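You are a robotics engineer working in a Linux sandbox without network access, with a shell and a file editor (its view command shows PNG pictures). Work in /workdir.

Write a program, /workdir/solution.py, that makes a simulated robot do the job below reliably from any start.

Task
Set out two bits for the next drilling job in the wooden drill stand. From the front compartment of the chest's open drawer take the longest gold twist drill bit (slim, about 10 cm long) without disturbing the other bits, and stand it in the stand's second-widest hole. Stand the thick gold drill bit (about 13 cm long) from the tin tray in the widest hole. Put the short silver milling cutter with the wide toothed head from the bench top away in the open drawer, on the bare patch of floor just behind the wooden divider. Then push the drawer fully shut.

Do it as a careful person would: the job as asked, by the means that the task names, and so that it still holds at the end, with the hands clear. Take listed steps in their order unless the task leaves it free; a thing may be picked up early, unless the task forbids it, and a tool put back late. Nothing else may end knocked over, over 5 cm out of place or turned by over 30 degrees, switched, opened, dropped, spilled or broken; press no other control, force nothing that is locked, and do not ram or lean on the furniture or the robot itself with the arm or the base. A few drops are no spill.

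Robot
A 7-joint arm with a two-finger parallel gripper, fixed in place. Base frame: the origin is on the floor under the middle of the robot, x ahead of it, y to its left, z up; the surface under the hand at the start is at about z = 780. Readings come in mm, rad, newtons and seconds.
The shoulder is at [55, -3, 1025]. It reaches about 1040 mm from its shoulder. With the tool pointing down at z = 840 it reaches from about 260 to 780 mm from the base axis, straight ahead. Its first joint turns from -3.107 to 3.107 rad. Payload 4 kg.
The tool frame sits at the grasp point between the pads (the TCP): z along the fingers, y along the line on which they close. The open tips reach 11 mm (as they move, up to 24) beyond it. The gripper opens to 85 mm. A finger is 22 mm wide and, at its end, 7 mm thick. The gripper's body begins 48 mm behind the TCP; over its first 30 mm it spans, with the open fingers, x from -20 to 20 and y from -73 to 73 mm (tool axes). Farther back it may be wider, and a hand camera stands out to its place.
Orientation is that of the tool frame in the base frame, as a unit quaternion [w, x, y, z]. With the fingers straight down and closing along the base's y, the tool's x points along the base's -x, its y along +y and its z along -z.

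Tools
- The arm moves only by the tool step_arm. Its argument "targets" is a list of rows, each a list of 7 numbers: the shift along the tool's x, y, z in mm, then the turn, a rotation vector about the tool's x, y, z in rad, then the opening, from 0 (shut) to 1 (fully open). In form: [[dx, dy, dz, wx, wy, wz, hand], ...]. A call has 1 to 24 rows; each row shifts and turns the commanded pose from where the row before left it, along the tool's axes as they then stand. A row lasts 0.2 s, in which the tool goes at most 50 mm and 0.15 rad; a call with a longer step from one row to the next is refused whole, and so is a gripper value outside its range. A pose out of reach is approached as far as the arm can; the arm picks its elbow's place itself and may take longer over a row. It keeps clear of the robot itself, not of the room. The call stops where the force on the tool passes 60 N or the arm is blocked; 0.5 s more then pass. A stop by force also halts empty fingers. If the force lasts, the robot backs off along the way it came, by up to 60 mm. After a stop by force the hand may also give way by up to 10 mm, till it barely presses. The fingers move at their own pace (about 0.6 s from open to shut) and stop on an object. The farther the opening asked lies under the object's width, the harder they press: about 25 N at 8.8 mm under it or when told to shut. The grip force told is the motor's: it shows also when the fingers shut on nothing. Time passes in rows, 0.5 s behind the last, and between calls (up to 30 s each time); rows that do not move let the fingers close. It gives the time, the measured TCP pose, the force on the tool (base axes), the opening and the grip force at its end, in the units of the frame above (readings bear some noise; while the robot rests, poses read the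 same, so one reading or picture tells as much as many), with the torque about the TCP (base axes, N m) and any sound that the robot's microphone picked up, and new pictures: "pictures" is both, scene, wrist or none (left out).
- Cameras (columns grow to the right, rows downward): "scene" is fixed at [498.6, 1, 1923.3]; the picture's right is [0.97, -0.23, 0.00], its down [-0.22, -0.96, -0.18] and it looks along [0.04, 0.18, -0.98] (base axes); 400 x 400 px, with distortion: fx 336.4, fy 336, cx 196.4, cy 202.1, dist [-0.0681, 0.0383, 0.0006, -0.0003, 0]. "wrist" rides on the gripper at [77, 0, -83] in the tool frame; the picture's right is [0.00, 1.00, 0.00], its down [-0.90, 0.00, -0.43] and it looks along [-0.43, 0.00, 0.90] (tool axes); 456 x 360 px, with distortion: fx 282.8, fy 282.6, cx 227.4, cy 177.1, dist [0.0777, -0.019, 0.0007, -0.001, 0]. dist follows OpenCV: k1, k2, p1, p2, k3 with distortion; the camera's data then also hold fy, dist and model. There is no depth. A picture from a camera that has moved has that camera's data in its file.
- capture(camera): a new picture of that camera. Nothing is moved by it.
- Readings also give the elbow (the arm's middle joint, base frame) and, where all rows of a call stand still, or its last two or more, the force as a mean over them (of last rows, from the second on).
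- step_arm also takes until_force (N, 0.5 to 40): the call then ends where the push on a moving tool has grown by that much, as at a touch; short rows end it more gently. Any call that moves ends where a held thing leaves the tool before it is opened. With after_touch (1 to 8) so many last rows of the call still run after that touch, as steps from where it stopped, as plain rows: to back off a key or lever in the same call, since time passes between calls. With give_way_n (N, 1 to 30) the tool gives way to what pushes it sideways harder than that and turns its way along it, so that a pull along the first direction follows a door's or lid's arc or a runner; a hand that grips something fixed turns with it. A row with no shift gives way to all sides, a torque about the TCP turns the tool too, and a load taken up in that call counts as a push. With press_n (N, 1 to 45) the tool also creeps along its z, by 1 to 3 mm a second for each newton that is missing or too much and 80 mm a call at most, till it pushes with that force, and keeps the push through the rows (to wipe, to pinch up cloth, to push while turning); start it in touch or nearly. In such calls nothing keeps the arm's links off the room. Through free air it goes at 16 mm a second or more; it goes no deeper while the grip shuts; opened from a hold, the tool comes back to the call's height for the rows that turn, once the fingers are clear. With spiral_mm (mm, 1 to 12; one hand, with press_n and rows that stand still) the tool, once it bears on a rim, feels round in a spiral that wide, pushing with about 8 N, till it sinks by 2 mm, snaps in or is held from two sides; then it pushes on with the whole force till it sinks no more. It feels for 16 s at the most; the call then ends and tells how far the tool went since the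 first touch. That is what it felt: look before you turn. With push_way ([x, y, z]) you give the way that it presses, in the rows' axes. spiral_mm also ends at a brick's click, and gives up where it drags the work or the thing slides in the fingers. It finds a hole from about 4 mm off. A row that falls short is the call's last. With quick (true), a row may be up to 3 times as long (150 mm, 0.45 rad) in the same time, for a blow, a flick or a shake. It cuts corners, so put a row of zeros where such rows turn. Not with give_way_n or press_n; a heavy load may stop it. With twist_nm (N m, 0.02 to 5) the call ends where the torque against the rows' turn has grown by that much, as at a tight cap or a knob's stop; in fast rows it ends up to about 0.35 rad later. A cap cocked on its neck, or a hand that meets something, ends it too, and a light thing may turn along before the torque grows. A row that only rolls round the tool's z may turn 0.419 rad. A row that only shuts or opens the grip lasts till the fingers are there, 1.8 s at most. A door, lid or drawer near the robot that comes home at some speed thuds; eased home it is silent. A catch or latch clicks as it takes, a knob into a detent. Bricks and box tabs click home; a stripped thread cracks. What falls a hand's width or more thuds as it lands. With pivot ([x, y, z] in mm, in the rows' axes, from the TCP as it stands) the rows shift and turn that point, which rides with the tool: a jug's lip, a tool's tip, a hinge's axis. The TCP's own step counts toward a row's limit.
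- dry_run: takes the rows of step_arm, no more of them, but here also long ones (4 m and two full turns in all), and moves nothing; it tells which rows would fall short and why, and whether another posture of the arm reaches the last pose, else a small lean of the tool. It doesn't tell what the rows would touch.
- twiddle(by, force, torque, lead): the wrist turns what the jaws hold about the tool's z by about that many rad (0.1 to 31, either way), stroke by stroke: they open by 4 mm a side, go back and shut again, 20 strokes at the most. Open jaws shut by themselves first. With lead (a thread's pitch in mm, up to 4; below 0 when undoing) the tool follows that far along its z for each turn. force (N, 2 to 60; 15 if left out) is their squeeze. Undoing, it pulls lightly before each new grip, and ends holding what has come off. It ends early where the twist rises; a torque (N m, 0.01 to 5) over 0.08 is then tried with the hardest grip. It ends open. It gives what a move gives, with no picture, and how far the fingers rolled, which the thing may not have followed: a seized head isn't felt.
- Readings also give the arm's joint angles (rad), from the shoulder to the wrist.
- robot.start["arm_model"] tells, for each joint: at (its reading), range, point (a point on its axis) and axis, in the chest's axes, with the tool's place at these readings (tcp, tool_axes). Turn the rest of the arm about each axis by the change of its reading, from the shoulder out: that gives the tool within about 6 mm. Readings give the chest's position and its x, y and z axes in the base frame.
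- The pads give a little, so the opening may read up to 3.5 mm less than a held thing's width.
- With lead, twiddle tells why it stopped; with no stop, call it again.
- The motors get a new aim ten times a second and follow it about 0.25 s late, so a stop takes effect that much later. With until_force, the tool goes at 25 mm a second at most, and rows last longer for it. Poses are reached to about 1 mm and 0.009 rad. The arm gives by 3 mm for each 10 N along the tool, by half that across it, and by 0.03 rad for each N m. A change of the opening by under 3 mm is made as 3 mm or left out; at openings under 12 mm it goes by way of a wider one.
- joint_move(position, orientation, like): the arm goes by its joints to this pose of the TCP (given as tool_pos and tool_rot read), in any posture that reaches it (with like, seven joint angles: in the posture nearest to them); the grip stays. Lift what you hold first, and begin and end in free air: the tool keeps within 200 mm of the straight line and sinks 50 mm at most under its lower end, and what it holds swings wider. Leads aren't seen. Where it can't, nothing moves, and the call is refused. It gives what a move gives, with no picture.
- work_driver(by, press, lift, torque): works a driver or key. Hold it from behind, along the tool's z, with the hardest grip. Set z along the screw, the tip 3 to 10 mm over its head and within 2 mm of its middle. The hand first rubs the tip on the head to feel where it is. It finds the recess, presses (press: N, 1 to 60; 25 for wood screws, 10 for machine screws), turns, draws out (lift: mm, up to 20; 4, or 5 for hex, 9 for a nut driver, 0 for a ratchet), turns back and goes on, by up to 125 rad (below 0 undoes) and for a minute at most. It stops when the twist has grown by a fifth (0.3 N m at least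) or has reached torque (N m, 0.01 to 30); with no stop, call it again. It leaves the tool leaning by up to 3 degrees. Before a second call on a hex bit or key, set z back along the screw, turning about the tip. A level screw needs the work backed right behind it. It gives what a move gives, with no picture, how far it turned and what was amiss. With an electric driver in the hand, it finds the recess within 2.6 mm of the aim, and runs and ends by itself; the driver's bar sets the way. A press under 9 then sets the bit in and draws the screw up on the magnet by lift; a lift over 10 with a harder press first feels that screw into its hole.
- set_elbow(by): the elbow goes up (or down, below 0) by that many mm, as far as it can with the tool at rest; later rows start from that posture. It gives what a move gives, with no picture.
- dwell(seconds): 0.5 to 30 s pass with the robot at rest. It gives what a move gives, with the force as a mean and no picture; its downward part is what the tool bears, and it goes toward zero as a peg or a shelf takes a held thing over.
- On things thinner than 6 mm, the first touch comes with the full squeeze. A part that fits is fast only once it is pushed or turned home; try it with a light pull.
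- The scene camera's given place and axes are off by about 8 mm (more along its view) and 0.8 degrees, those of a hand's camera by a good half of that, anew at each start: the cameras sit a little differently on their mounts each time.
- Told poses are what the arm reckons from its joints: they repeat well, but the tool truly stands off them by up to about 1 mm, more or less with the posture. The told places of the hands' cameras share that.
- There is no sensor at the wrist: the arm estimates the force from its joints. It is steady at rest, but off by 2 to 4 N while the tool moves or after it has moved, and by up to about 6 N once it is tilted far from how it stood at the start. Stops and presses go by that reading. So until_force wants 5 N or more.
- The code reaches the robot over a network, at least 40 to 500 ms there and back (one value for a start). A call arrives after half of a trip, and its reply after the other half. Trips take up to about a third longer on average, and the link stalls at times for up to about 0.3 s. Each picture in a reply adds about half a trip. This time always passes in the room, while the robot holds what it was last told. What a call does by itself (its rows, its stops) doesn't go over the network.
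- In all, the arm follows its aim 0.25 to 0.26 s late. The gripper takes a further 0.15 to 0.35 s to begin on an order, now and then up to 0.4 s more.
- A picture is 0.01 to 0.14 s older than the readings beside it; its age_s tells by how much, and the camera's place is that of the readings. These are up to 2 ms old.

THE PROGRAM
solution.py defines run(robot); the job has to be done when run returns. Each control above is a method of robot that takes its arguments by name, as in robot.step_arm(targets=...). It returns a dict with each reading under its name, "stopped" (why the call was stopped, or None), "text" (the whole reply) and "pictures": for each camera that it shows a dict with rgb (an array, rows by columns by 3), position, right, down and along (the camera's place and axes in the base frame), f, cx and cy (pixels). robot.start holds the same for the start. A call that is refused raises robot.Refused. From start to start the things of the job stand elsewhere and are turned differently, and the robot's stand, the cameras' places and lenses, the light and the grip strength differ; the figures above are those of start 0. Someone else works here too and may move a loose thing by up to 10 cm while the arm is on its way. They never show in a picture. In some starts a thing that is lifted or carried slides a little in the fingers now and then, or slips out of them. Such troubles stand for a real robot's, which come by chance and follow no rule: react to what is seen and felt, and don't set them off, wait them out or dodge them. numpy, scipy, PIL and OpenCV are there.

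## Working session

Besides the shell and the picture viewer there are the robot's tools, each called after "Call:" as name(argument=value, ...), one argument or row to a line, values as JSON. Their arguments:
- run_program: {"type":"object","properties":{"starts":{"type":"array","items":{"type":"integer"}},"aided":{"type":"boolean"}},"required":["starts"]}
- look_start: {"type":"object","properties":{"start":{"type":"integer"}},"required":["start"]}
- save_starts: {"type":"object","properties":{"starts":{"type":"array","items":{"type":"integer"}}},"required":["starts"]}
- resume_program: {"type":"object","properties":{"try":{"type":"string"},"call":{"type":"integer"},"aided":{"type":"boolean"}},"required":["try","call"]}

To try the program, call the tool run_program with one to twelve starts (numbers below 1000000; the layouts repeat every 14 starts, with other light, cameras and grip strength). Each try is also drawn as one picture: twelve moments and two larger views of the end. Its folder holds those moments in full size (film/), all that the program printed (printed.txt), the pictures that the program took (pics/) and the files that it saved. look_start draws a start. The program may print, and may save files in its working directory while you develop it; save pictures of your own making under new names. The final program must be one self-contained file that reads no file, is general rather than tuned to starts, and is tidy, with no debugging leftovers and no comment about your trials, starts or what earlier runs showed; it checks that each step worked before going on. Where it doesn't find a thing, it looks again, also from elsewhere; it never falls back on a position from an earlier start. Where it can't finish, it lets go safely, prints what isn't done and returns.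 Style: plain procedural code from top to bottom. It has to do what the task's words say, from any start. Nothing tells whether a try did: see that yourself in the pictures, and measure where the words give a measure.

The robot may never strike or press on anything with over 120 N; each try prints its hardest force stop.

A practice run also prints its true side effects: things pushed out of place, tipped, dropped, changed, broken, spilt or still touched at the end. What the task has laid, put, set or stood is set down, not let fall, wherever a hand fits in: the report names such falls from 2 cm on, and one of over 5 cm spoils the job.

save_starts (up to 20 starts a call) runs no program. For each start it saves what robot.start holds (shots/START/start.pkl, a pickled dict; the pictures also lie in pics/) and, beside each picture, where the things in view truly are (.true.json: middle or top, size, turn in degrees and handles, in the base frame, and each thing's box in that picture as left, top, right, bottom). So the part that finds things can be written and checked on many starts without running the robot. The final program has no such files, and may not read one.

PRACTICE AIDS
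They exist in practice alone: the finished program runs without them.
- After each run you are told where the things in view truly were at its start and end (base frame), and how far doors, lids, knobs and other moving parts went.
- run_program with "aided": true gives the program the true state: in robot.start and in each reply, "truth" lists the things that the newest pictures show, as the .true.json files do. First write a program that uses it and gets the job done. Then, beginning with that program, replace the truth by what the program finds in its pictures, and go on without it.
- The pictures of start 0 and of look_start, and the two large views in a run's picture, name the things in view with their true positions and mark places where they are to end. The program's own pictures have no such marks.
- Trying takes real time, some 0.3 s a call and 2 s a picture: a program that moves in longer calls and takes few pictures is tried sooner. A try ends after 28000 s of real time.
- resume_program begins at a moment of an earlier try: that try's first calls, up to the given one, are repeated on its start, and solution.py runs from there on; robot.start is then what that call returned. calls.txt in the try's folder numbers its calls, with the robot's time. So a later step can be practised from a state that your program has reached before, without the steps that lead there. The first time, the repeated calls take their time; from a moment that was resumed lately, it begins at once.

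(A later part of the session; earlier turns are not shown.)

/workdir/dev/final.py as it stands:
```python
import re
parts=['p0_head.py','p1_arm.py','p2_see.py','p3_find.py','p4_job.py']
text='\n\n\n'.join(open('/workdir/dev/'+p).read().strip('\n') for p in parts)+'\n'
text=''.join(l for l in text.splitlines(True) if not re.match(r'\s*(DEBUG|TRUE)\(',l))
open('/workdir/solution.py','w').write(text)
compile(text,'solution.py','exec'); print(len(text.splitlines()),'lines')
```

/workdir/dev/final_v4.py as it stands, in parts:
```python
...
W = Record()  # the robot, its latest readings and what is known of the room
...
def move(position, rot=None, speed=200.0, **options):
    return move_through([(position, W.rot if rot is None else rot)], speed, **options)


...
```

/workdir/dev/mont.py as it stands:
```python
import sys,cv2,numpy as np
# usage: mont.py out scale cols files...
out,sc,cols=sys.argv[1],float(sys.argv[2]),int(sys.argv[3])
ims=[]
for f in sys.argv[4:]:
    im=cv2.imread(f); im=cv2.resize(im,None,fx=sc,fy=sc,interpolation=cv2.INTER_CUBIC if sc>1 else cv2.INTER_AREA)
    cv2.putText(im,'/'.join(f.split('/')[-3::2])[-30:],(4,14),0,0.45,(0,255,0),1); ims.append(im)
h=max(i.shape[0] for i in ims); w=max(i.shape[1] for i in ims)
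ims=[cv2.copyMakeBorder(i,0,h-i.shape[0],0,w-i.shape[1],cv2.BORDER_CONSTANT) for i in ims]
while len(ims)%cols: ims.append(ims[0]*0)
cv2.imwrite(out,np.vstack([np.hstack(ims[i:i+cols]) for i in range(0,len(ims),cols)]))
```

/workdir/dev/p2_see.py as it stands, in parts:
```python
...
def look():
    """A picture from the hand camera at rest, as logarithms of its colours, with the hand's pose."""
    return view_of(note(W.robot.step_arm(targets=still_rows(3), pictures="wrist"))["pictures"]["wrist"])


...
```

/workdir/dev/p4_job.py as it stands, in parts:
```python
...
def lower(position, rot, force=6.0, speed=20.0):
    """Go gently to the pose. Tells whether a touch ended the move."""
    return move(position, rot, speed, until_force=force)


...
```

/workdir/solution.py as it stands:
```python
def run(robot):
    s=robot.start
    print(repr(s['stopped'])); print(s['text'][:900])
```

Call:
resume_program(
  try="058_start8422",
  call=110,
  aided=true,
)

```text
start 8422: the program ran to its end; ended at 216 s after 0 calls; force stops 0; side effects: drill drawer is still touched; t slot mill is still touched; picture: runs/061_start8422/film.png
truly, at the start (base frame, mm): 6.8 mm twist drill bit middle [606.0, 211.0, 1015.0], turned -42.0 degrees; 8 mm hole of the drill stand top [418.0, 384.0, 790.0], turned -150.0 degrees; used 10 mm twist drill bit middle [634.0, -162.0, 789.0], turned -84.0 degrees; 10 mm hole of the drill stand top [392.0, 369.0, 790.0], turned -150.0 degrees; T-slot mill middle [422.0, 94.0, 788.0], turned 25.0 degrees; drill drawer middle [689.0, 150.0, 1051.0], slid to 232.0 (shut 0.0, open 285.0); 4.5 mm twist drill bit middle [618.0, 266.0, 1007.0], turned 1.0 degrees; 5.5 mm twist drill bit middle [619.0, 250.0, 1008.0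], turned 4.0 degrees; 9 mm twist drill bit middle [623.0, 239.0, 1015.0], turned -22.0 degrees; 5.5 mm twist drill bit middle [620.0, 228.0, 1008.0], turned 9.0 degrees; corner rounding mill middle [618.0, 159.0, 1012.0], turned 11.0 degrees; end mill middle [630.0, 175.0, 1010.0], turned 10.0 degrees; centre drill middle [647.0, 210.0, 1010.0], turned 11.0 degrees; 5 mm twist drill bit middle [470.0, 414.0, 833.0], turned 158.0 degrees; 4 mm twist drill bit middle [496.0, 429.0, 827.0], turned 29.0 degrees; drill stand middle [444.0, 399.0, 800.0], turned -150.0 degrees
truly, at the end (base frame, mm): 6.8 mm twist drill bit middle [419.0, 390.0, 837.0], turned 111.0 degrees; 8 mm hole of the drill stand top [420.0, 389.0, 790.0], turned -151.0 degrees; used 10 mm twist drill bit middle [394.0, 374.0, 856.0], turned -157.0 degrees; 10 mm hole of the drill stand top [394.0, 374.0, 790.0], turned -151.0 degrees; T-slot mill middle [719.0, 120.0, 1015.0], turned 91.0 degrees; drill drawer back compartment top [722.0, 122.0, 1005.0], turned -90.0 degrees; drill drawer middle [689.0, 150.0, 1051.0], slid to 232.0 (shut 0.0, open 285.0); wooden tube middle [668.0, 128.0, 1016.0], turned 33.0 degrees; roughing end mill middle [738.0, 179.0, 1010.0], turned 1.0 degrees; 3 mm twist drill bit middle [644.0, 130.0, 1006.0], turned 9.0 degrees; 7 mm twist drill bit middle [788.0, 111.0, 1033.0], turned -75.0 degrees; rusty lathe tool bit middle [747.0, 54.0, 1009.0], turned -3.0 degrees; transfer punch middle [639.0, 113.0, 1007.0], turned 10.0 degrees; reamer middle [637.0, 130.0, 1009.0], turned 15.0 degrees; reamer middle [637.0, 126.0, 1007.0], turned 8.0 degrees; 3.5 mm twist drill bit middle [636.0, 122.0, 1007.0], turned 8.0 degrees
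truly, parts that move: drill drawer slides from 0 (shut) to 285 (open) mm: 232 at the start, 232 to 232 on the way, 232 at the end; parts scale tare button slides from 0 (shut) to 2 (open) mm: -0 at the start, -0 to -0 on the way, -0 at the end; caliper slider slides from 0 (shut) to 140 (open) mm: 0 at the start, 0 to 0 on the way, 0 at the end; left eye shield turns from 0 (shut) to 95 (open) degrees: -0 at the start, -0 to -0 on the way, -0 at the end; left tool rest slides from 0 (shut) to 14 (open) mm: 0 at the start, 0 to 0 on the way, 0 at the end; left tool rest knob turns from 0 (shut) to 90 (open) degrees: 0 at the start, 0 to 0 on the way, 0 at the end; grinder switch turns from -7 (shut) to 7 (open) degrees: -7 at the start, -7 to -7 on the way, -7 at the end
None
time: 216.0
tool_pos: [712.7, 119.4, 1030.7]
tool_rot: [0.132, 0.695, 0.695, 0.129]
ft_force: [-3.1, -0.8, 5.0]
wrist_torque: [0.12, -0.2, 0.07]
opening: 11.9
gripper_force: 35.4
joint angles: [0.447, 0.634, 0.454, 1.126, -0.244, 1.066, 1.529]
elbow: [288.9, 103.0, 1361.9]
joints allow a turn about the tool's z of: [5.061, -1.92]
chest position: [-0.2, -0.1, 1025.0]
chest axes: [[1.0, 0.0, 0.0002], [0.0, 1.0, 0.0], [-0.0002, 0.0, 1.0]]
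```

```bash
cd /workdir; python3 - <<'EOF'
p='dev/p4_job.py'; s=open(p).read()
old='''    """Go gently to the pose. Tells whether a touch ended the move."""
    return move(position, rot, speed, until_force=force)
'''
new='''    """Go gently down to the pose. Tells whether a touch ended the move or held the hand up."""
    return move(position, rot, speed, until_force=force) or W.position[2] > position[2] + 4
'''
assert old in s
open(p,'w').write(s.replace(old,new))
EOF
python3 dev/final.py; python3 dev/lint.py; cp solution.py dev/final_v5.py; diff dev/final_v4.py solution.py
```

```text
1676 lines
unused top-level ['run']
[] 128
743,744c743,744
<     """The bright upper edges of the front panel and of the side walls."""
<     cues = []
---
>     """The even, bright upper edge of the front panel with the darker inside behind it, and the rims of the side walls."""
>     cues, rims = [], []
747,749c747,751
<         top = mean(1, 21, *half)
<         cues += [top - mean(-9, -1, *half), top - mean(24, 34, *half), mean(5, 120, *rim) - mean(5, 120, *outside)]
<     return weakest(*(np.minimum(cue, 0.4) for cue in cues))
---
>         before, top, behind = (mean(*band, *half) for band in ((-9, -1), (1, 21), (24, 34)))
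>         cues += [top - behind, 2 * top - before - behind]
>         rims.append(mean(5, 120, *rim) - mean(5, 120, *outside))
>     pieces = [mean(1, 21, y, y + 38) for y in range(-114, 114, 38)]
>     return weakest(*cues, sum(rims) / 2) - 0.6 * np.ptp(pieces, axis=0)
1080c1082
<         if found.score > 0.15 and share > 0.5:
---
>         if found.score > 0.18 and share > 0.5:
1256,1257c1258,1259
<     """Go gently to the pose. Tells whether a touch ended the move."""
<     return move(position, rot, speed, until_force=force)
---
>     """Go gently down to the pose. Tells whether a touch ended the move or held the hand up."""
>     return move(position, rot, speed, until_force=force) or W.position[2] > position[2] + 4
```

Call:
run_program(
  starts=[9100,9101,9102,9103,9104,9105,9106,9107,9108,9109,9110,9111],
)

```text
start 9100: the program ran to its end; ended at 277 s after 125 calls; force stops 0; side effects: none; picture: runs/062_start9100/film.png
truly, at the start (base frame, mm): 6.8 mm twist drill bit middle [556.0, 261.0, 1015.0], turned -42.0 degrees; 8 mm hole of the drill stand top [402.0, 415.0, 790.0], turned -77.0 degrees; used 10 mm twist drill bit middle [584.0, -112.0, 789.0], turned -84.0 degrees; 10 mm hole of the drill stand top [408.0, 385.0, 790.0], turned -77.0 degrees; T-slot mill middle [337.0, 145.0, 788.0], turned -55.0 degrees; drill drawer middle [639.0, 200.0, 1051.0], slid to 232.0 (shut 0.0, open 285.0); 9 mm twist drill bit middle [573.0, 289.0, 1015.0], turned -22.0 degrees; 4.5 mm twist drill bit middle [568.0, 316.0, 1007.0], turned 1.0 degrees; 5.5 mm twist drill bit middle [568.0, 284.0, 1008.0], turned 9.0 degrees; 3.5 mm twist drill bit middle [566.0, 265.0, 1007.0], turned 10.0 degrees; 5.5 mm twist drill bit middle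 [569.0, 300.0, 1008.0], turned 4.0 degrees; 5.5 mm twist drill bit middle [570.0, 278.0, 1008.0], turned 9.0 degrees; 3.5 mm twist drill bit middle [566.0, 250.0, 1007.0], turned 11.0 degrees; corner rounding mill middle [568.0, 209.0, 1012.0], turned 11.0 degrees; end mill middle [580.0, 225.0, 1010.0], turned 10.0 degrees; centre drill middle [597.0, 260.0, 1010.0], turned 11.0 degrees
truly, at the end (base frame, mm): 6.8 mm twist drill bit middle [402.0, 415.0, 837.0], turned -168.0 degrees; 8 mm hole of the drill stand top [404.0, 415.0, 790.0], turned -77.0 degrees; used 10 mm twist drill bit middle [411.0, 386.0, 856.0], turned -81.0 degrees; 10 mm hole of the drill stand top [411.0, 386.0, 790.0], turned -77.0 degrees; drill drawer middle [871.0, 200.0, 1051.0], slid to 0.0 (shut 0.0, open 285.0); hand tool drawer middle [871.0, 200.0, 1198.0], slid to 0.0 (shut 0.0, open 285.0); ear defenders middle [900.0, 200.0, 1346.0], turned -75.0 degrees; odds and ends drawer middle [869.0, 200.0, 874.0], slid to 0.0 (shut 0.0, open 285.0); centre punch middle [600.0, 70.0, 785.0], turned -22.0 degrees; left eye shield middle [754.0, -173.0, 995.0], turned to -0.0 degrees (shut 0.0, open 95.0); digital caliper middle [620.0, 495.0, 784.0], turned -90.0 degrees
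truly, parts that move: drill drawer slides from 0 (shut) to 285 (open) mm: 232 at the start, -0 to 232 on the way, 0 at the end; caliper slider slides from 0 (shut) to 140 (open) mm: 0 at the start, 0 to 0 on the way, 0 at the end; left eye shield turns from 0 (shut) to 95 (open) degrees: -0 at the start, -0 to -0 on the way, -0 at the end; left tool rest slides from 0 (shut) to 14 (open) mm: 0 at the start, 0 to 0 on the way, 0 at the end; left tool rest knob turns from 0 (shut) to 90 (open) degrees: 0 at the start, 0 to 0 on the way, 0 at the end; grinder switch turns from -7 (shut) to 7 (open) degrees: -7 at the start, -7 to -7 on the way, -7 at the end; 3-8 mm drill case lid turns from 0 (shut) to 150 (open) degrees: -0 at the start, -0 to -0 on the way, -0 at the end; hand tool drawer slides from 0 (shut) to 285 (open) mm: 0 at the start, 0 to 0 on the way, 0 at the end
Done.

start 9101: the program ran to its end; ended at 260 s after 123 calls; force stops 0; side effects: none; picture: runs/062_start9101/film.png
truly, at the start (base frame, mm): 6.8 mm twist drill bit middle [556.0, 311.0, 1015.0], turned -42.0 degrees; 8 mm hole of the drill stand top [380.0, 525.0, 790.0], turned 53.0 degrees; used 10 mm twist drill bit middle [584.0, -62.0, 789.0], turned -84.0 degrees; 10 mm hole of the drill stand top [398.0, 549.0, 790.0], turned 53.0 degrees; T-slot mill middle [371.0, 196.0, 788.0], turned 75.0 degrees; drill drawer back compartment top [672.0, 222.0, 1005.0], turned -90.0 degrees; drill drawer middle [639.0, 250.0, 1051.0], slid to 232.0 (shut 0.0, open 285.0); 3.5 mm twist drill bit middle [545.0, 241.0, 1007.0], turned 27.0 degrees; stub drill bit middle [560.0, 212.0, 1013.0], turned 7.0 degrees; 4 mm twist drill bit middle [558.0, 236.0, 1010.0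], turned 22.0 degrees; 3 mm twist drill bit middle [555.0, 283.0, 1006.0], turned 11.0 degrees; corner rounding mill middle [568.0, 259.0, 1012.0], turned 11.0 degrees; 3.5 mm twist drill bit middle [566.0, 300.0, 1007.0], turned 11.0 degrees; 3.5 mm twist drill bit middle [566.0, 315.0, 1007.0], turned 10.0 degrees; end mill middle [580.0, 275.0, 1010.0], turned 10.0 degrees; 3.5 mm twist drill bit middle [570.0, 319.0, 1007.0], turned 9.0 degrees
truly, at the end (base frame, mm): 6.8 mm twist drill bit middle [379.0, 524.0, 837.0], turned 137.0 degrees; 8 mm hole of the drill stand top [380.0, 523.0, 790.0], turned 53.0 degrees; used 10 mm twist drill bit middle [398.0, 547.0, 856.0], turned 57.0 degrees; 10 mm hole of the drill stand top [398.0, 547.0, 790.0], turned 53.0 degrees; drill drawer middle [871.0, 250.0, 1051.0], slid to 0.0 (shut 0.0, open 285.0); hand tool drawer middle [871.0, 250.0, 1198.0], slid to 0.0 (shut 0.0, open 285.0); ear defenders middle [900.0, 250.0, 1346.0], turned -75.0 degrees; odds and ends drawer middle [869.0, 250.0, 874.0], slid to 0.0 (shut 0.0, open 285.0); centre punch middle [600.0, 120.0, 785.0], turned -22.0 degrees; left eye shield middle [754.0, -123.0, 995.0], turned to -0.0 degrees (shut 0.0, open 95.0); digital caliper middle [620.0, 545.0, 784.0], turned -90.0 degrees
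truly, parts that move: drill drawer slides from 0 (shut) to 285 (open) mm: 232 at the start, -0 to 232 on the way, 0 at the end; caliper slider slides from 0 (shut) to 140 (open) mm: 0 at the start, 0 to 0 on the way, 0 at the end; left eye shield turns from 0 (shut) to 95 (open) degrees: -0 at the start, -0 to -0 on the way, -0 at the end; left tool rest slides from 0 (shut) to 14 (open) mm: 0 at the start, 0 to 0 on the way, 0 at the end; left tool rest knob turns from 0 (shut) to 90 (open) degrees: 0 at the start, 0 to 0 on the way, 0 at the end; 3-8 mm drill case lid turns from 0 (shut) to 150 (open) degrees: -0 at the start, -0 to -0 on the way, -0 at the end; hand tool drawer slides from 0 (shut) to 285 (open) mm: 0 at the start, 0 to 0 on the way, 0 at the end; odds and ends drawer slides from 0 (shut) to 285 (open) mm: 0 at the start, 0 to 0 on the way, 0 at the end
Done.

start 9102: the program ran to its end; ended at 298 s after 123 calls; force stops 0; side effects: none; picture: runs/062_start9102/film.png
truly, at the start (base frame, mm): 6.8 mm twist drill bit middle [556.0, 261.0, 1015.0], turned -42.0 degrees; 8 mm hole of the drill stand top [355.0, 482.0, 790.0], turned 128.0 degrees; used 10 mm twist drill bit middle [584.0, -112.0, 789.0], turned -84.0 degrees; 10 mm hole of the drill stand top [336.0, 505.0, 790.0], turned 128.0 degrees; T-slot mill middle [412.0, 131.0, 788.0], turned 137.0 degrees; drill drawer back compartment top [672.0, 172.0, 1005.0], turned -90.0 degrees; drill drawer middle [639.0, 200.0, 1051.0], slid to 232.0 (shut 0.0, open 285.0); spotting drill middle [567.0, 137.0, 1009.0], turned -1.0 degrees; stub drill bit middle [560.0, 162.0, 1013.0], turned 7.0 degrees; countersink middle [598.0, 87.0, 1008.0], turned -1.0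 degrees; thread tap middle [593.0, 105.0, 1007.0], turned 9.0 degrees; thread tap middle [592.0, 115.0, 1007.0], turned 9.0 degrees; centre drill middle [599.0, 100.0, 1007.0], turned 5.0 degrees; countersink middle [598.0, 111.0, 1007.0], turned 9.0 degrees; centre drill middle [586.0, 146.0, 1008.0], turned 2.0 degrees; countersink middle [600.0, 125.0, 1007.0], turned 7.0 degrees
truly, at the end (base frame, mm): 6.8 mm twist drill bit middle [357.0, 486.0, 837.0], turned -67.0 degrees; 8 mm hole of the drill stand top [356.0, 488.0, 790.0], turned 126.0 degrees; used 10 mm twist drill bit middle [339.0, 512.0, 856.0], turned 127.0 degrees; 10 mm hole of the drill stand top [339.0, 512.0, 790.0], turned 126.0 degrees; drill drawer middle [871.0, 200.0, 1051.0], slid to 0.0 (shut 0.0, open 285.0); hand tool drawer middle [871.0, 200.0, 1198.0], slid to 0.0 (shut 0.0, open 285.0); ear defenders middle [900.0, 200.0, 1346.0], turned -75.0 degrees; odds and ends drawer middle [869.0, 200.0, 874.0], slid to 0.0 (shut 0.0, open 285.0); centre punch middle [600.0, 70.0, 785.0], turned -22.0 degrees; left eye shield middle [754.0, -173.0, 995.0], turned to -0.0 degrees (shut 0.0, open 95.0); digital caliper middle [620.0, 495.0, 784.0], turned -90.0 degrees
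truly, parts that move: drill drawer slides from 0 (shut) to 285 (open) mm: 232 at the start, -0 to 232 on the way, 0 at the end; parts scale tare button slides from 0 (shut) to 2 (open) mm: -0 at the start, -0 to -0 on the way, -0 at the end; caliper slider slides from 0 (shut) to 140 (open) mm: 0 at the start, 0 to 0 on the way, 0 at the end; left eye shield turns from 0 (shut) to 95 (open) degrees: -0 at the start, -0 to -0 on the way, -0 at the end; left tool rest slides from 0 (shut) to 14 (open) mm: 0 at the start, 0 to 0 on the way, 0 at the end; hand tool drawer slides from 0 (shut) to 285 (open) mm: 0 at the start, 0 to 0 on the way, 0 at the end; odds and ends drawer slides from 0 (shut) to 285 (open) mm: 0 at the start, 0 to 0 on the way, 0 at the end
Done.

start 9103: the program ran to its end; ended at 283 s after 125 calls; force stops 0; side effects: none; picture: runs/062_start9103/film.png
truly, at the start (base frame, mm): 6.8 mm twist drill bit middle [556.0, 311.0, 1015.0], turned -42.0 degrees; 8 mm hole of the drill stand top [380.0, 470.0, 790.0], turned -90.0 degrees; used 10 mm twist drill bit middle [584.0, -62.0, 789.0], turned -84.0 degrees; 10 mm hole of the drill stand top [380.0, 440.0, 790.0], turned -90.0 degrees; T-slot mill middle [395.0, 179.0, 788.0], turned 60.0 degrees; drill drawer back compartment top [672.0, 222.0, 1005.0], turned -90.0 degrees; drill drawer middle [639.0, 250.0, 1051.0], slid to 232.0 (shut 0.0, open 285.0); steel dowel pin middle [543.0, 134.0, 1008.0], turned -3.0 degrees; centre finder middle [547.0, 141.0, 1007.0], turned -7.0 degrees; thread tap middle [556.0, 146.0, 1010.0], turned -4.0 degrees; spotting drill middle [548.0, 176.0, 1009.0], turned 4.0 degrees; end mill middle [562.0, 165.0, 1007.0],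 turned 8.0 degrees; thread tap middle [596.0, 133.0, 1007.0], turned -1.0 degrees; countersink middle [598.0, 137.0, 1008.0], turned -1.0 degrees; thread tap middle [594.0, 142.0, 1007.0], turned -2.0 degrees; thread tap middle [593.0, 155.0, 1007.0], turned 9.0 degrees
truly, at the end (base frame, mm): 6.8 mm twist drill bit middle [378.0, 466.0, 837.0], turned 168.0 degrees; 8 mm hole of the drill stand top [380.0, 466.0, 790.0], turned -90.0 degrees; used 10 mm twist drill bit middle [380.0, 436.0, 856.0], turned -95.0 degrees; 10 mm hole of the drill stand top [380.0, 436.0, 790.0], turned -90.0 degrees; drill drawer middle [871.0, 250.0, 1051.0], slid to 0.0 (shut 0.0, open 285.0); hand tool drawer middle [871.0, 250.0, 1198.0], slid to 0.0 (shut 0.0, open 285.0); odds and ends drawer middle [869.0, 250.0, 874.0], slid to 0.0 (shut 0.0, open 285.0); centre punch middle [600.0, 120.0, 785.0], turned -22.0 degrees; left eye shield middle [754.0, -123.0, 995.0], turned to -0.0 degrees (shut 0.0, open 95.0); digital caliper middle [620.0, 545.0, 784.0], turned -90.0 degrees
truly, parts that move: drill drawer slides from 0 (shut) to 285 (open) mm: 232 at the start, -0 to 232 on the way, 0 at the end; left eye shield turns from 0 (shut) to 95 (open) degrees: -0 at the start, -0 to -0 on the way, -0 at the end; left tool rest slides from 0 (shut) to 14 (open) mm: 0 at the start, 0 to 0 on the way, 0 at the end; left tool rest knob turns from 0 (shut) to 90 (open) degrees: 0 at the start, 0 to 0 on the way, 0 at the end; hand tool drawer slides from 0 (shut) to 285 (open) mm: 0 at the start, 0 to 0 on the way, 0 at the end; odds and ends drawer slides from 0 (shut) to 285 (open) mm: 0 at the start, 0 to 0 on the way, 0 at the end
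Done.

start 9104: the program ran to its end; ended at 307 s after 119 calls; force stops 0; side effects: none; picture: runs/062_start9104/film.png
truly, at the start (base frame, mm): 8 mm hole of the drill stand top [351.0, 463.0, 790.0], turned 173.0 degrees; used 10 mm twist drill bit middle [584.0, -112.0, 789.0], turned -84.0 degrees; 10 mm hole of the drill stand top [321.0, 467.0, 790.0], turned 173.0 degrees; T-slot mill middle [417.0, 162.0, 788.0], turned -113.0 degrees; drill drawer back compartment top [672.0, 172.0, 1005.0], turned -90.0 degrees; drill drawer middle [639.0, 200.0, 1051.0], slid to 232.0 (shut 0.0, open 285.0); stub drill bit middle [560.0, 162.0, 1013.0], turned 7.0 degrees; corner rounding mill middle [568.0, 209.0, 1012.0], turned 11.0 degrees; spotting drill middle [567.0, 137.0, 1009.0], turned -1.0 degrees; end mill middle [580.0, 225.0, 1010.0], turned 10.0 degrees; centre drill middle [586.0, 146.0, 1008.0], turned 2.0 degrees; thread tap middle [592.0, 115.0, 1007.0], turned 9.0 degrees; countersink middle [600.0, 125.0, 1007.0], turned 7.0 degrees; wooden tube middle [618.0, 178.0, 1016.0], turned 34.0 degrees; centre drill middle [599.0, 100.0, 1007.0], turned 5.0 degrees; countersink middle [598.0, 87.0, 1008.0], turned -1.0 degrees
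truly, at the end (base frame, mm): 6.8 mm twist drill bit middle [355.0, 469.0, 837.0], turned -12.0 degrees; 8 mm hole of the drill stand top [354.0, 469.0, 790.0], turned 171.0 degrees; used 10 mm twist drill bit middle [324.0, 474.0, 856.0], turned 171.0 degrees; 10 mm hole of the drill stand top [324.0, 474.0, 790.0], turned 171.0 degrees; drill drawer middle [871.0, 200.0, 1051.0], slid to 0.0 (shut 0.0, open 285.0); hand tool drawer middle [871.0, 200.0, 1198.0], slid to 0.0 (shut 0.0, open 285.0); ear defenders middle [900.0, 200.0, 1346.0], turned -75.0 degrees; odds and ends drawer middle [869.0, 200.0, 874.0], slid to 0.0 (shut 0.0, open 285.0); centre punch middle [600.0, 70.0, 785.0], turned -22.0 degrees; left eye shield middle [754.0, -173.0, 995.0], turned to -0.0 degrees (shut 0.0, open 95.0); digital caliper middle [620.0, 495.0, 784.0], turned -90.0 degrees
truly, parts that move: drill drawer slides from 0 (shut) to 285 (open) mm: 232 at the start, -0 to 232 on the way, 0 at the end; caliper slider slides from 0 (shut) to 140 (open) mm: 0 at the start, 0 to 0 on the way, 0 at the end; parts scale tare button slides from 0 (shut) to 2 (open) mm: -0 at the start, -0 to -0 on the way, -0 at the end; left eye shield turns from 0 (shut) to 95 (open) degrees: -0 at the start, -0 to -0 on the way, -0 at the end; left tool rest slides from 0 (shut) to 14 (open) mm: 0 at the start, 0 to 0 on the way, 0 at the end; hand tool drawer slides from 0 (shut) to 285 (open) mm: 0 at the start, 0 to 0 on the way, 0 at the end; odds and ends drawer slides from 0 (shut) to 285 (open) mm: 0 at the start, 0 to 0 on the way, 0 at the end
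Done.

start 9105: the program ran to its end; ended at 268 s after 128 calls; force stops 0; side effects: none; picture: runs/062_start9105/film.png
truly, at the start (base frame, mm): 8 mm hole of the drill stand top [367.0, 515.0, 790.0], turned 167.0 degrees; used 10 mm twist drill bit middle [584.0, -62.0, 789.0], turned -84.0 degrees; 10 mm hole of the drill stand top [338.0, 521.0, 790.0], turned 167.0 degrees; T-slot mill middle [355.0, 193.0, 788.0], turned -115.0 degrees; drill drawer back compartment top [672.0, 222.0, 1005.0], turned -90.0 degrees; drill drawer middle [639.0, 250.0, 1051.0], slid to 232.0 (shut 0.0, open 285.0); stub drill bit middle [560.0, 212.0, 1013.0], turned 7.0 degrees; corner rounding mill middle [568.0, 259.0, 1012.0], turned 11.0 degrees; spotting drill middle [567.0, 187.0, 1009.0], turned -1.0 degrees; end mill middle [580.0, 275.0, 1010.0], turned 10.0 degrees; centre drill middle [586.0, 196.0, 1008.0], turned 2.0 degrees; wooden tube middle [618.0, 228.0, 1016.0], turned 34.0 degrees; wooden cap middle [618.0, 162.0, 1017.0], turned 34.0 degrees; roughing end mill middle [688.0, 279.0, 1010.0], turned 1.0 degrees; roughing end mill middle [692.0, 300.0, 1010.0], turned 1.0 degrees; rusty lathe tool bit middle [697.0, 154.0, 1009.0], turned -3.0 degrees
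truly, at the end (base frame, mm): 6.8 mm twist drill bit middle [366.0, 514.0, 837.0], turned 92.0 degrees; 8 mm hole of the drill stand top [366.0, 513.0, 790.0], turned 168.0 degrees; used 10 mm twist drill bit middle [337.0, 519.0, 856.0], turned -102.0 degrees; 10 mm hole of the drill stand top [337.0, 520.0, 790.0], turned 168.0 degrees; drill drawer middle [871.0, 250.0, 1051.0], slid to 0.0 (shut 0.0, open 285.0); hand tool drawer middle [871.0, 250.0, 1198.0], slid to 0.0 (shut 0.0, open 285.0); ear defenders middle [900.0, 250.0, 1346.0], turned -75.0 degrees; odds and ends drawer middle [869.0, 250.0, 874.0], slid to 0.0 (shut 0.0, open 285.0); centre punch middle [600.0, 120.0, 785.0], turned -22.0 degrees; 5 mm twist drill bit middle [425.0, 500.0, 833.0], turned 114.0 degrees; left eye shield middle [754.0, -123.0, 995.0], turned to -0.0 degrees (shut 0.0, open 95.0); digital caliper middle [620.0, 545.0, 784.0], turned -90.0 degrees
truly, parts that move: drill drawer slides from 0 (shut) to 285 (open) mm: 232 at the start, -0 to 232 on the way, 0 at the end; caliper slider slides from 0 (shut) to 140 (open) mm: 0 at the start, 0 to 0 on the way, 0 at the end; parts scale tare button slides from 0 (shut) to 2 (open) mm: -0 at the start, -0 to -0 on the way, -0 at the end; left eye shield turns from 0 (shut) to 95 (open) degrees: -0 at the start, -0 to -0 on the way, -0 at the end; left tool rest slides from 0 (shut) to 14 (open) mm: 0 at the start, 0 to 0 on the way, 0 at the end; left tool rest knob turns from 0 (shut) to 90 (open) degrees: 0 at the start, 0 to 0 on the way, 0 at the end; hand tool drawer slides from 0 (shut) to 285 (open) mm: 0 at the start, 0 to 0 on the way, 0 at the end; odds and ends drawer slides from 0 (shut) to 285 (open) mm: 0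 at the start, 0 to 0 on the way, 0 at the end
Done.

start 9106: the program ran to its end; ended at 328 s after 160 calls; force stops 0; side effects: none; picture: runs/062_start9106/film.png
truly, at the start (base frame, mm): 6.8 mm twist drill bit middle [556.0, 211.0, 1015.0], turned -42.0 degrees; 8 mm hole of the drill stand top [360.0, 418.0, 790.0], turned 169.0 degrees; used 10 mm twist drill bit middle [584.0, -162.0, 789.0], turned -84.0 degrees; 10 mm hole of the drill stand top [330.0, 423.0, 790.0], turned 169.0 degrees; T-slot mill middle [409.0, 100.0, 788.0], turned 100.0 degrees; drill drawer back compartment top [672.0, 122.0, 1005.0], turned -90.0 degrees; drill drawer middle [639.0, 150.0, 1051.0], slid to 232.0 (shut 0.0, open 285.0); spotting drill middle [548.0, 76.0, 1009.0], turned 4.0 degrees; end mill middle [562.0, 65.0, 1007.0], turned 8.0 degrees; spotting drill middle [567.0, 87.0, 1009.0], turned -1.0 degrees; stub drill bit middle [560.0, 112.0, 1013.0], turned 7.0 degrees; thread tap middle [592.0, 65.0, 1007.0], turned 9.0 degrees; countersink middle [598.0, 61.0, 1007.0], turned 9.0 degrees; transfer punch middle [571.0, 101.0, 1006.0], turned -171.0 degrees; wooden cap middle [618.0, 62.0, 1017.0], turned 34.0 degrees; centre drill middle [586.0, 96.0, 1008.0], turned 2.0 degrees
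truly, at the end (base frame, mm): drill drawer middle [871.0, 150.0, 1051.0], slid to 0.0 (shut 0.0, open 285.0); hand tool drawer middle [871.0, 150.0, 1198.0], slid to 0.0 (shut 0.0, open 285.0); ear defenders middle [900.0, 150.0, 1346.0], turned -75.0 degrees; odds and ends drawer middle [869.0, 150.0, 874.0], slid to 0.0 (shut 0.0, open 285.0); centre punch middle [600.0, 20.0, 785.0], turned -22.0 degrees; left eye shield middle [754.0, -223.0, 995.0], turned to -0.0 degrees (shut 0.0, open 95.0); digital caliper middle [620.0, 445.0, 784.0], turned -90.0 degrees
truly, parts that move: drill drawer slides from 0 (shut) to 285 (open) mm: 232 at the start, -0 to 232 on the way, 0 at the end; caliper slider slides from 0 (shut) to 140 (open) mm: 0 at the start, 0 to 0 on the way, 0 at the end; parts scale tare button slides from 0 (shut) to 2 (open) mm: -0 at the start, -0 to -0 on the way, -0 at the end; left eye shield turns from 0 (shut) to 95 (open) degrees: -0 at the start, -0 to -0 on the way, -0 at the end; left tool rest slides from 0 (shut) to 14 (open) mm: 0 at the start, 0 to 0 on the way, 0 at the end; left tool rest knob turns from 0 (shut) to 90 (open) degrees: 0 at the start, 0 to 0 on the way, 0 at the end; hand tool drawer slides from 0 (shut) to 285 (open) mm: 0 at the start, 0 to 0 on the way, 0 at the end; odds and ends drawer slides from 0 (shut) to 285 (open) mm: 0 at the start, 0 to 0 on the way, 0 at the end
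A try failed because the arm has no room there.
A try failed because the arm has no room there.
Done.

start 9107: the program ran to its end; ended at 293 s after 129 calls; force stops 0; side effects: none; picture: runs/062_start9107/film.png
truly, at the start (base frame, mm): 8 mm hole of the drill stand top [368.0, 350.0, 790.0], turned -90.0 degrees; used 10 mm twist drill bit middle [584.0, -162.0, 789.0], turned -84.0 degrees; 10 mm hole of the drill stand top [368.0, 320.0, 790.0], turned -90.0 degrees; T-slot mill middle [309.0, 73.0, 788.0], turned 85.0 degrees; drill drawer back compartment top [672.0, 122.0, 1005.0], turned -90.0 degrees; drill drawer middle [639.0, 150.0, 1051.0], slid to 232.0 (shut 0.0, open 285.0); corner rounding mill middle [568.0, 159.0, 1012.0], turned 11.0 degrees; end mill middle [580.0, 175.0, 1010.0], turned 10.0 degrees; stub drill bit middle [560.0, 112.0, 1013.0], turned 7.0 degrees; 5 mm twist drill bit middle [368.0, 410.0, 833.0], turned -142.0 degrees; 4 mm twist drill bit middle [368.0, 440.0, 827.0], turned 89.0 degrees; spotting drill middle [567.0, 87.0, 1009.0], turned -1.0 degrees; drill stand middle [368.0, 380.0, 800.0], turned -90.0 degrees; centre drill middle [586.0, 96.0, 1008.0], turned 2.0 degrees; wooden tube middle [618.0, 128.0, 1016.0], turned 34.0 degrees
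truly, at the end (base frame, mm): 6.8 mm twist drill bit middle [368.0, 353.0, 837.0], turned 148.0 degrees; 8 mm hole of the drill stand top [369.0, 352.0, 790.0], turned -90.0 degrees; used 10 mm twist drill bit middle [368.0, 322.0, 856.0], turned 112.0 degrees; 10 mm hole of the drill stand top [369.0, 322.0, 790.0], turned -90.0 degrees; drill drawer middle [871.0, 150.0, 1051.0], slid to 0.0 (shut 0.0, open 285.0); hand tool drawer middle [871.0, 150.0, 1198.0], slid to 0.0 (shut 0.0, open 285.0); ear defenders middle [900.0, 150.0, 1346.0], turned -75.0 degrees; odds and ends drawer middle [869.0, 150.0, 874.0], slid to 0.0 (shut 0.0, open 285.0); centre punch middle [600.0, 20.0, 785.0], turned -22.0 degrees; left eye shield middle [754.0, -223.0, 995.0], turned to -0.0 degrees (shut 0.0, open 95.0); digital caliper middle [620.0, 445.0, 784.0], turned -90.0 degrees
truly, parts that move: drill drawer slides from 0 (shut) to 285 (open) mm: 232 at the start, -0 to 232 on the way, 0 at the end; caliper slider slides from 0 (shut) to 140 (open) mm: 0 at the start, 0 to 0 on the way, 0 at the end; parts scale tare button slides from 0 (shut) to 2 (open) mm: -0 at the start, -0 to -0 on the way, -0 at the end; left eye shield turns from 0 (shut) to 95 (open) degrees: -0 at the start, -0 to -0 on the way, -0 at the end; left tool rest slides from 0 (shut) to 14 (open) mm: 0 at the start, 0 to 0 on the way, 0 at the end; grinder switch turns from -7 (shut) to 7 (open) degrees: -7 at the start, -7 to -7 on the way, -7 at the end; hand tool drawer slides from 0 (shut) to 285 (open) mm: 0 at the start, 0 to 0 on the way, 0 at the end; odds and ends drawer slides from 0 (shut) to 285 (open) mm: 0 at the start, 0 to 0 on the way, 0 at the end
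Done.

start 9108: the program ran to its end; ended at 267 s after 126 calls; force stops 0; side effects: none; picture: runs/062_start9108/film.png
truly, at the start (base frame, mm): 6.8 mm twist drill bit middle [606.0, 211.0, 1015.0], turned -42.0 degrees; 8 mm hole of the drill stand top [418.0, 384.0, 790.0], turned -150.0 degrees; used 10 mm twist drill bit middle [634.0, -162.0, 789.0], turned -84.0 degrees; 10 mm hole of the drill stand top [392.0, 369.0, 790.0], turned -150.0 degrees; T-slot mill middle [422.0, 94.0, 788.0], turned 25.0 degrees; drill drawer middle [689.0, 150.0, 1051.0], slid to 232.0 (shut 0.0, open 285.0)
truly, at the end (base frame, mm): 6.8 mm twist drill bit middle [423.0, 389.0, 837.0], turned -22.0 degrees; 8 mm hole of the drill stand top [421.0, 390.0, 790.0], turned -151.0 degrees; used 10 mm twist drill bit middle [394.0, 375.0, 856.0], turned -148.0 degrees; 10 mm hole of the drill stand top [395.0, 375.0, 790.0], turned -151.0 degrees; drill drawer middle [921.0, 150.0, 1051.0], slid to 0.0 (shut 0.0, open 285.0); hand tool drawer middle [921.0, 150.0, 1198.0], slid to 0.0 (shut 0.0, open 285.0); ear defenders middle [950.0, 150.0, 1346.0], turned -75.0 degrees; odds and ends drawer middle [919.0, 150.0, 874.0], slid to 0.0 (shut 0.0, open 285.0); centre punch middle [650.0, 20.0, 785.0], turned -22.0 degrees; left eye shield middle [804.0, -223.0, 995.0], turned to -0.0 degrees (shut 0.0, open 95.0); digital caliper middle [670.0, 445.0, 784.0], turned -90.0 degrees
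truly, parts that move: drill drawer slides from 0 (shut) to 285 (open) mm: 232 at the start, -0 to 232 on the way, 0 at the end; parts scale tare button slides from 0 (shut) to 2 (open) mm: -0 at the start, -0 to -0 on the way, -0 at the end; caliper slider slides from 0 (shut) to 140 (open) mm: 0 at the start, 0 to 0 on the way, 0 at the end; 3-8 mm drill case lid turns from 0 (shut) to 150 (open) degrees: -0 at the start, -0 to -0 on the way, -0 at the end; left eye shield turns from 0 (shut) to 95 (open) degrees: -0 at the start, -0 to -0 on the way, -0 at the end; left tool rest slides from 0 (shut) to 14 (open) mm: 0 at the start, 0 to 0 on the way, 0 at the end; left tool rest knob turns from 0 (shut) to 90 (open) degrees: 0 at the start, 0 to 0 on the way, 0 at the end; hand tool drawer slides from 0 (shut) to 285 (open) mm: 0 at the start, 0 to 0 on the way, 0 at the end
Done.

start 9109: the program ran to its end; ended at 284 s after 123 calls; force stops 0; side effects: none; picture: runs/062_start9109/film.png
truly, at the start (base frame, mm): 6.8 mm twist drill bit middle [556.0, 311.0, 1015.0], turned -42.0 degrees; 8 mm hole of the drill stand top [398.0, 528.0, 790.0], turned 73.0 degrees; used 10 mm twist drill bit middle [584.0, -62.0, 789.0], turned -84.0 degrees; 10 mm hole of the drill stand top [407.0, 556.0, 790.0], turned 73.0 degrees; T-slot mill middle [393.0, 190.0, 788.0], turned -23.0 degrees; drill drawer middle [639.0, 250.0, 1051.0], slid to 232.0 (shut 0.0, open 285.0); 3 mm twist drill bit middle [544.0, 245.0, 1009.0], turned 11.0 degrees; 9 mm twist drill bit middle [573.0, 339.0, 1015.0], turned -22.0 degrees; 3.5 mm twist drill bit middle [566.0, 315.0, 1007.0], turned 10.0 degrees; 3.5 mm twist drill bit middle [566.0, 300.0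, 1007.0], turned 11.0 degrees; 5.5 mm twist drill bit middle [568.0, 334.0, 1008.0], turned 9.0 degrees; 5 mm twist drill bit middle [567.0, 357.0, 1007.0], turned 1.0 degrees; 5.5 mm twist drill bit middle [570.0, 328.0, 1008.0], turned 9.0 degrees; 5.5 mm twist drill bit middle [569.0, 350.0, 1008.0], turned 4.0 degrees; 3.5 mm twist drill bit middle [570.0, 319.0, 1007.0], turned 9.0 degrees; 4.5 mm twist drill bit middle [568.0, 366.0, 1007.0], turned 1.0 degrees
truly, at the end (base frame, mm): 6.8 mm twist drill bit middle [397.0, 526.0, 837.0], turned -117.0 degrees; 8 mm hole of the drill stand top [398.0, 527.0, 790.0], turned 73.0 degrees; used 10 mm twist drill bit middle [407.0, 556.0, 856.0], turned 73.0 degrees; 10 mm hole of the drill stand top [407.0, 556.0, 790.0], turned 73.0 degrees; drill drawer middle [871.0, 250.0, 1051.0], slid to 0.0 (shut 0.0, open 285.0); hand tool drawer middle [871.0, 250.0, 1198.0], slid to 0.0 (shut 0.0, open 285.0); ear defenders middle [900.0, 250.0, 1346.0], turned -75.0 degrees; odds and ends drawer middle [869.0, 250.0, 874.0], slid to 0.0 (shut 0.0, open 285.0); centre punch middle [600.0, 120.0, 785.0], turned -22.0 degrees; left eye shield middle [754.0, -123.0, 995.0], turned to -0.0 degrees (shut 0.0, open 95.0); digital caliper middle [620.0, 545.0, 784.0], turned -90.0 degrees
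truly, parts that move: drill drawer slides from 0 (shut) to 285 (open) mm: 232 at the start, -0 to 232 on the way, 0 at the end; caliper slider slides from 0 (shut) to 140 (open) mm: 0 at the start, 0 to 0 on the way, 0 at the end; left eye shield turns from 0 (shut) to 95 (open) degrees: -0 at the start, -0 to -0 on the way, -0 at the end; left tool rest slides from 0 (shut) to 14 (open) mm: 0 at the start, 0 to 0 on the way, 0 at the end; left tool rest knob turns from 0 (shut) to 90 (open) degrees: 0 at the start, 0 to 0 on the way, 0 at the end; hand tool drawer slides from 0 (shut) to 285 (open) mm: 0 at the start, 0 to 0 on the way, 0 at the end; odds and ends drawer slides from 0 (shut) to 285 (open) mm: 0 at the start, 0 to 0 on the way, 0 at the end
Done.

start 9110: the program ran to its end; ended at 292 s after 127 calls; force stops 0; side effects: none; picture: runs/062_start9110/film.png
truly, at the start (base frame, mm): 6.8 mm twist drill bit middle [556.0, 161.0, 1015.0], turned -42.0 degrees; 8 mm hole of the drill stand top [380.0, 320.0, 790.0], turned -90.0 degrees; used 10 mm twist drill bit middle [584.0, -212.0, 789.0], turned -84.0 degrees; 10 mm hole of the drill stand top [380.0, 290.0, 790.0], turned -90.0 degrees; T-slot mill middle [348.0, 51.0, 788.0], turned -97.0 degrees; drill drawer back compartment top [672.0, 72.0, 1005.0], turned -90.0 degrees; drill drawer middle [639.0, 100.0, 1051.0], slid to 232.0 (shut 0.0, open 285.0); corner rounding mill middle [568.0, 109.0, 1012.0], turned 11.0 degrees; end mill middle [580.0, 125.0, 1010.0], turned 10.0 degrees; 9 mm twist drill bit middle [573.0, 189.0, 1015.0], turned -22.0 degrees; wooden tube middle [618.0, 78.0, 1016.0], turned 34.0 degrees; centre drill middle [597.0, 160.0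, 1010.0], turned 11.0 degrees; 5.5 mm twist drill bit middle [569.0, 200.0, 1008.0], turned 4.0 degrees; roughing end mill middle [688.0, 129.0, 1010.0], turned 1.0 degrees; rusty lathe tool bit middle [697.0, 4.0, 1009.0], turned -3.0 degrees; roughing end mill middle [692.0, 150.0, 1010.0], turned 1.0 degrees
truly, at the end (base frame, mm): 6.8 mm twist drill bit middle [377.0, 315.0, 837.0], turned 173.0 degrees; 8 mm hole of the drill stand top [378.0, 315.0, 790.0], turned -91.0 degrees; used 10 mm twist drill bit middle [378.0, 285.0, 856.0], turned -96.0 degrees; 10 mm hole of the drill stand top [378.0, 285.0, 790.0], turned -91.0 degrees; drill drawer middle [871.0, 100.0, 1051.0], slid to 0.0 (shut 0.0, open 285.0); hand tool drawer middle [871.0, 100.0, 1198.0], slid to 0.0 (shut 0.0, open 285.0); ear defenders middle [900.0, 100.0, 1346.0], turned -75.0 degrees; odds and ends drawer middle [869.0, 100.0, 874.0], slid to 0.0 (shut 0.0, open 285.0); centre punch middle [600.0, -30.0, 785.0], turned -22.0 degrees; left eye shield middle [754.0, -273.0, 995.0], turned to -0.0 degrees (shut 0.0, open 95.0); digital caliper middle [620.0, 395.0, 784.0], turned -90.0 degrees
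truly, parts that move: drill drawer slides from 0 (shut) to 285 (open) mm: 232 at the start, -0 to 232 on the way, 0 at the end; parts scale tare button slides from 0 (shut) to 2 (open) mm: -0 at the start, -0 to -0 on the way, -0 at the end; caliper slider slides from 0 (shut) to 140 (open) mm: 0 at the start, 0 to 0 on the way, 0 at the end; 3-8 mm drill case lid turns from 0 (shut) to 150 (open) degrees: -0 at the start, -0 to -0 on the way, -0 at the end; left eye shield turns from 0 (shut) to 95 (open) degrees: -0 at the start, -0 to -0 on the way, -0 at the end; left tool rest slides from 0 (shut) to 14 (open) mm: 0 at the start, 0 to 0 on the way, 0 at the end; left tool rest knob turns from 0 (shut) to 90 (open) degrees: 0 at the start, 0 to 0 on the way, 0 at the end; hand tool drawer slides from 0 (shut) to 285 (open) mm: 0 at the start, 0 to 0 on the way, 0 at the end
Done.

start 9111: the program ran to its end; ended at 292 s after 127 calls; force stops 0; side effects: none; picture: runs/062_start9111/film.png
truly, at the start (base frame, mm): 8 mm hole of the drill stand top [430.0, 370.0, 790.0], turned -90.0 degrees; used 10 mm twist drill bit middle [634.0, -162.0, 789.0], turned -84.0 degrees; 10 mm hole of the drill stand top [430.0, 340.0, 790.0], turned -90.0 degrees; T-slot mill middle [480.0, 85.0, 788.0], turned -121.0 degrees; drill drawer back compartment top [722.0, 122.0, 1005.0], turned -90.0 degrees; drill drawer middle [689.0, 150.0, 1051.0], slid to 232.0 (shut 0.0, open 285.0); countersink middle [648.0, 38.0, 1008.0], turned -1.0 degrees; spotting drill middle [617.0, 87.0, 1009.0], turned -1.0 degrees; centre drill middle [649.0, 50.0, 1007.0], turned 5.0 degrees; thread tap middle [642.0, 65.0, 1007.0], turned 9.0 degrees; stub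 drill bit middle [610.0, 112.0, 1013.0], turned 7.0 degrees; countersink middle [650.0, 75.0, 1007.0], turned 8.0 degrees; wooden cap middle [668.0, 62.0, 1017.0], turned 34.0 degrees; centre drill middle [636.0, 96.0, 1008.0], turned 2.0 degrees
truly, at the end (base frame, mm): 6.8 mm twist drill bit middle [434.0, 372.0, 837.0], turned -3.0 degrees; 8 mm hole of the drill stand top [432.0, 372.0, 790.0], turned -90.0 degrees; used 10 mm twist drill bit middle [432.0, 342.0, 856.0], turned -86.0 degrees; 10 mm hole of the drill stand top [432.0, 342.0, 790.0], turned -90.0 degrees; drill drawer middle [921.0, 150.0, 1051.0], slid to 0.0 (shut 0.0, open 285.0); hand tool drawer middle [921.0, 150.0, 1198.0], slid to 0.0 (shut 0.0, open 285.0); ear defenders middle [950.0, 150.0, 1346.0], turned -75.0 degrees; odds and ends drawer middle [919.0, 150.0, 874.0], slid to 0.0 (shut 0.0, open 285.0); centre punch middle [650.0, 20.0, 785.0], turned -22.0 degrees; left eye shield middle [804.0, -223.0, 995.0], turned to -0.0 degrees (shut 0.0, open 95.0); digital caliper middle [669.0, 445.0, 784.0], turned -90.0 degrees
truly, parts that move: drill drawer slides from 0 (shut) to 285 (open) mm: 232 at the start, -0 to 232 on the way, 0 at the end; parts scale tare button slides from 0 (shut) to 2 (open) mm: -0 at the start, -0 to -0 on the way, -0 at the end; caliper slider slides from 0 (shut) to 140 (open) mm: 0 at the start, 0 to 0 on the way, 0 at the end; left eye shield turns from 0 (shut) to 95 (open) degrees: -0 at the start, -0 to -0 on the way, -0 at the end; left tool rest slides from 0 (shut) to 14 (open) mm: 0 at the start, 0 to 0 on the way, 0 at the end; hand tool drawer slides from 0 (shut) to 285 (open) mm: 0 at the start, 0 to 0 on the way, 0 at the end;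 odds and ends drawer slides from 0 (shut) to 285 (open) mm: 0 at the start, 0 to 0 on the way, 0 at the end
Done.
```

```bash
cd /workdir; ls runs/062_start9106/pics/*_wrist.png | wc -l; python3 dev/mont.py dev/tmp.png 0.7 5 $(ls runs/062_start9106/pics/*_wrist.png | tail -n +7); awk '{printf "%s %s %s | ", $1,$2,$4}' runs/062_start9106/calls.txt | sed 's/step_arm//g'
```

```text
36
1 7.0 joint_move | 2 9.1  | 3 11.6 set_elbow | 4 12.8  | 5 14.9  | 6 16.1  | 7 18.1  | 8 19.4 set_elbow | 9 20.6  | 10 23.3  | 11 24.4  | 12 25.8  | 13 27.0  | 14 29.7  | 15 33.4  | 16 34.5  | 17 35.9  | 18 37.0  | 19 38.6  | 20 39.8  | 21 40.9  | 22 43.4  | 23 44.5  | 24 45.6  | 25 47.0  | 26 48.6  | 27 49.7  | 28 51.8  | 29 57.6  | 30 58.8  | 31 60.5  | 32 62.0  | 33 68.2  | 34 69.4 set_elbow | 35 70.6  | 36 73.7  | 37 75.0 set_elbow | 38 77.9  | 39 80.2  | 40 80.9  | 41 82.5  | 42 83.6  | 43 85.9  | 44 91.5  | 45 92.3 set_elbow | 46 93.5  | 47 98.8  | 48 100.7 set_elbow | 49 101.8  | 50 103.9  | 51 105.9  | 52 106.8 set_elbow | 53 107.9  | 54 109.7  | 55 110.9  | 56 112.2  | 57 113.4  | 58 114.4  | 59 116.6  | 60 117.7  | 61 118.7  | 62 120.3  | 63 121.1  | 64 122.8  | 65 124.0  | 66 126.1  | 67 139.2  | 68 142.1  | 69 143.3  | 70 146.1  | 71 147.5 set_elbow | 72 149.0  | 73 150.2  | 74 151.2  | 75 152.3  | 76 153.1  | 77 155.8  | 78 156.7  | 79 157.7  | 80 158.8  | 81 160.4  | 82 161.4  | 83 162.5  | 84 165.2  | 85 168.0  | 86 169.4  | 87 170.7  | 88 171.9  | 89 173.6  | 90 176.0  | 91 183.0  | 92 186.0  | 93 187.2 set_elbow | 94 188.3  | 95 189.9  | 96 191.1  | 97 192.4  | 98 193.6  | 99 194.6  | 100 197.0  | 101 198.1  | 102 199.1  | 103 200.9  | 104 201.6  | 105 203.2  | 106 204.4  | 107 206.6  | 108 216.3  | 109 218.2  | 110 219.0  | 111 220.1  | 112 224.3  | 113 225.8  | 114 227.0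  | 115 228.0  | 116 229.1  | 117 229.9  | 118 232.3  | 119 233.3  | 120 234.1  | 121 235.2  | 122 236.8  | 123 238.2  | 124 241.2  | 125 244.1  | 126 245.6  | 127 246.9  | 128 248.1  | 129 249.8  | 130 254.2  | 131 255.3  | 132 257.9  | 133 262.5  | 134 263.7  | 135 266.9  | 136 268.1  | 137 269.0  | 138 270.7  | 139 271.4  | 140 273.0  | 141 274.1  | 142 276.5  | 143 283.6  | 144 284.5 set_elbow | 145 287.0  | 146 289.3  | 147 290.1  | 148 292.4  | 149 293.5  | 150 295.9  | 151 299.8  | 152 301.0  | 153 302.6  | 154 305.4  | 155 306.7  | 156 312.1  | 157 317.5  | 158 322.9  | 159 326.1  | 160 327.9  | 
```

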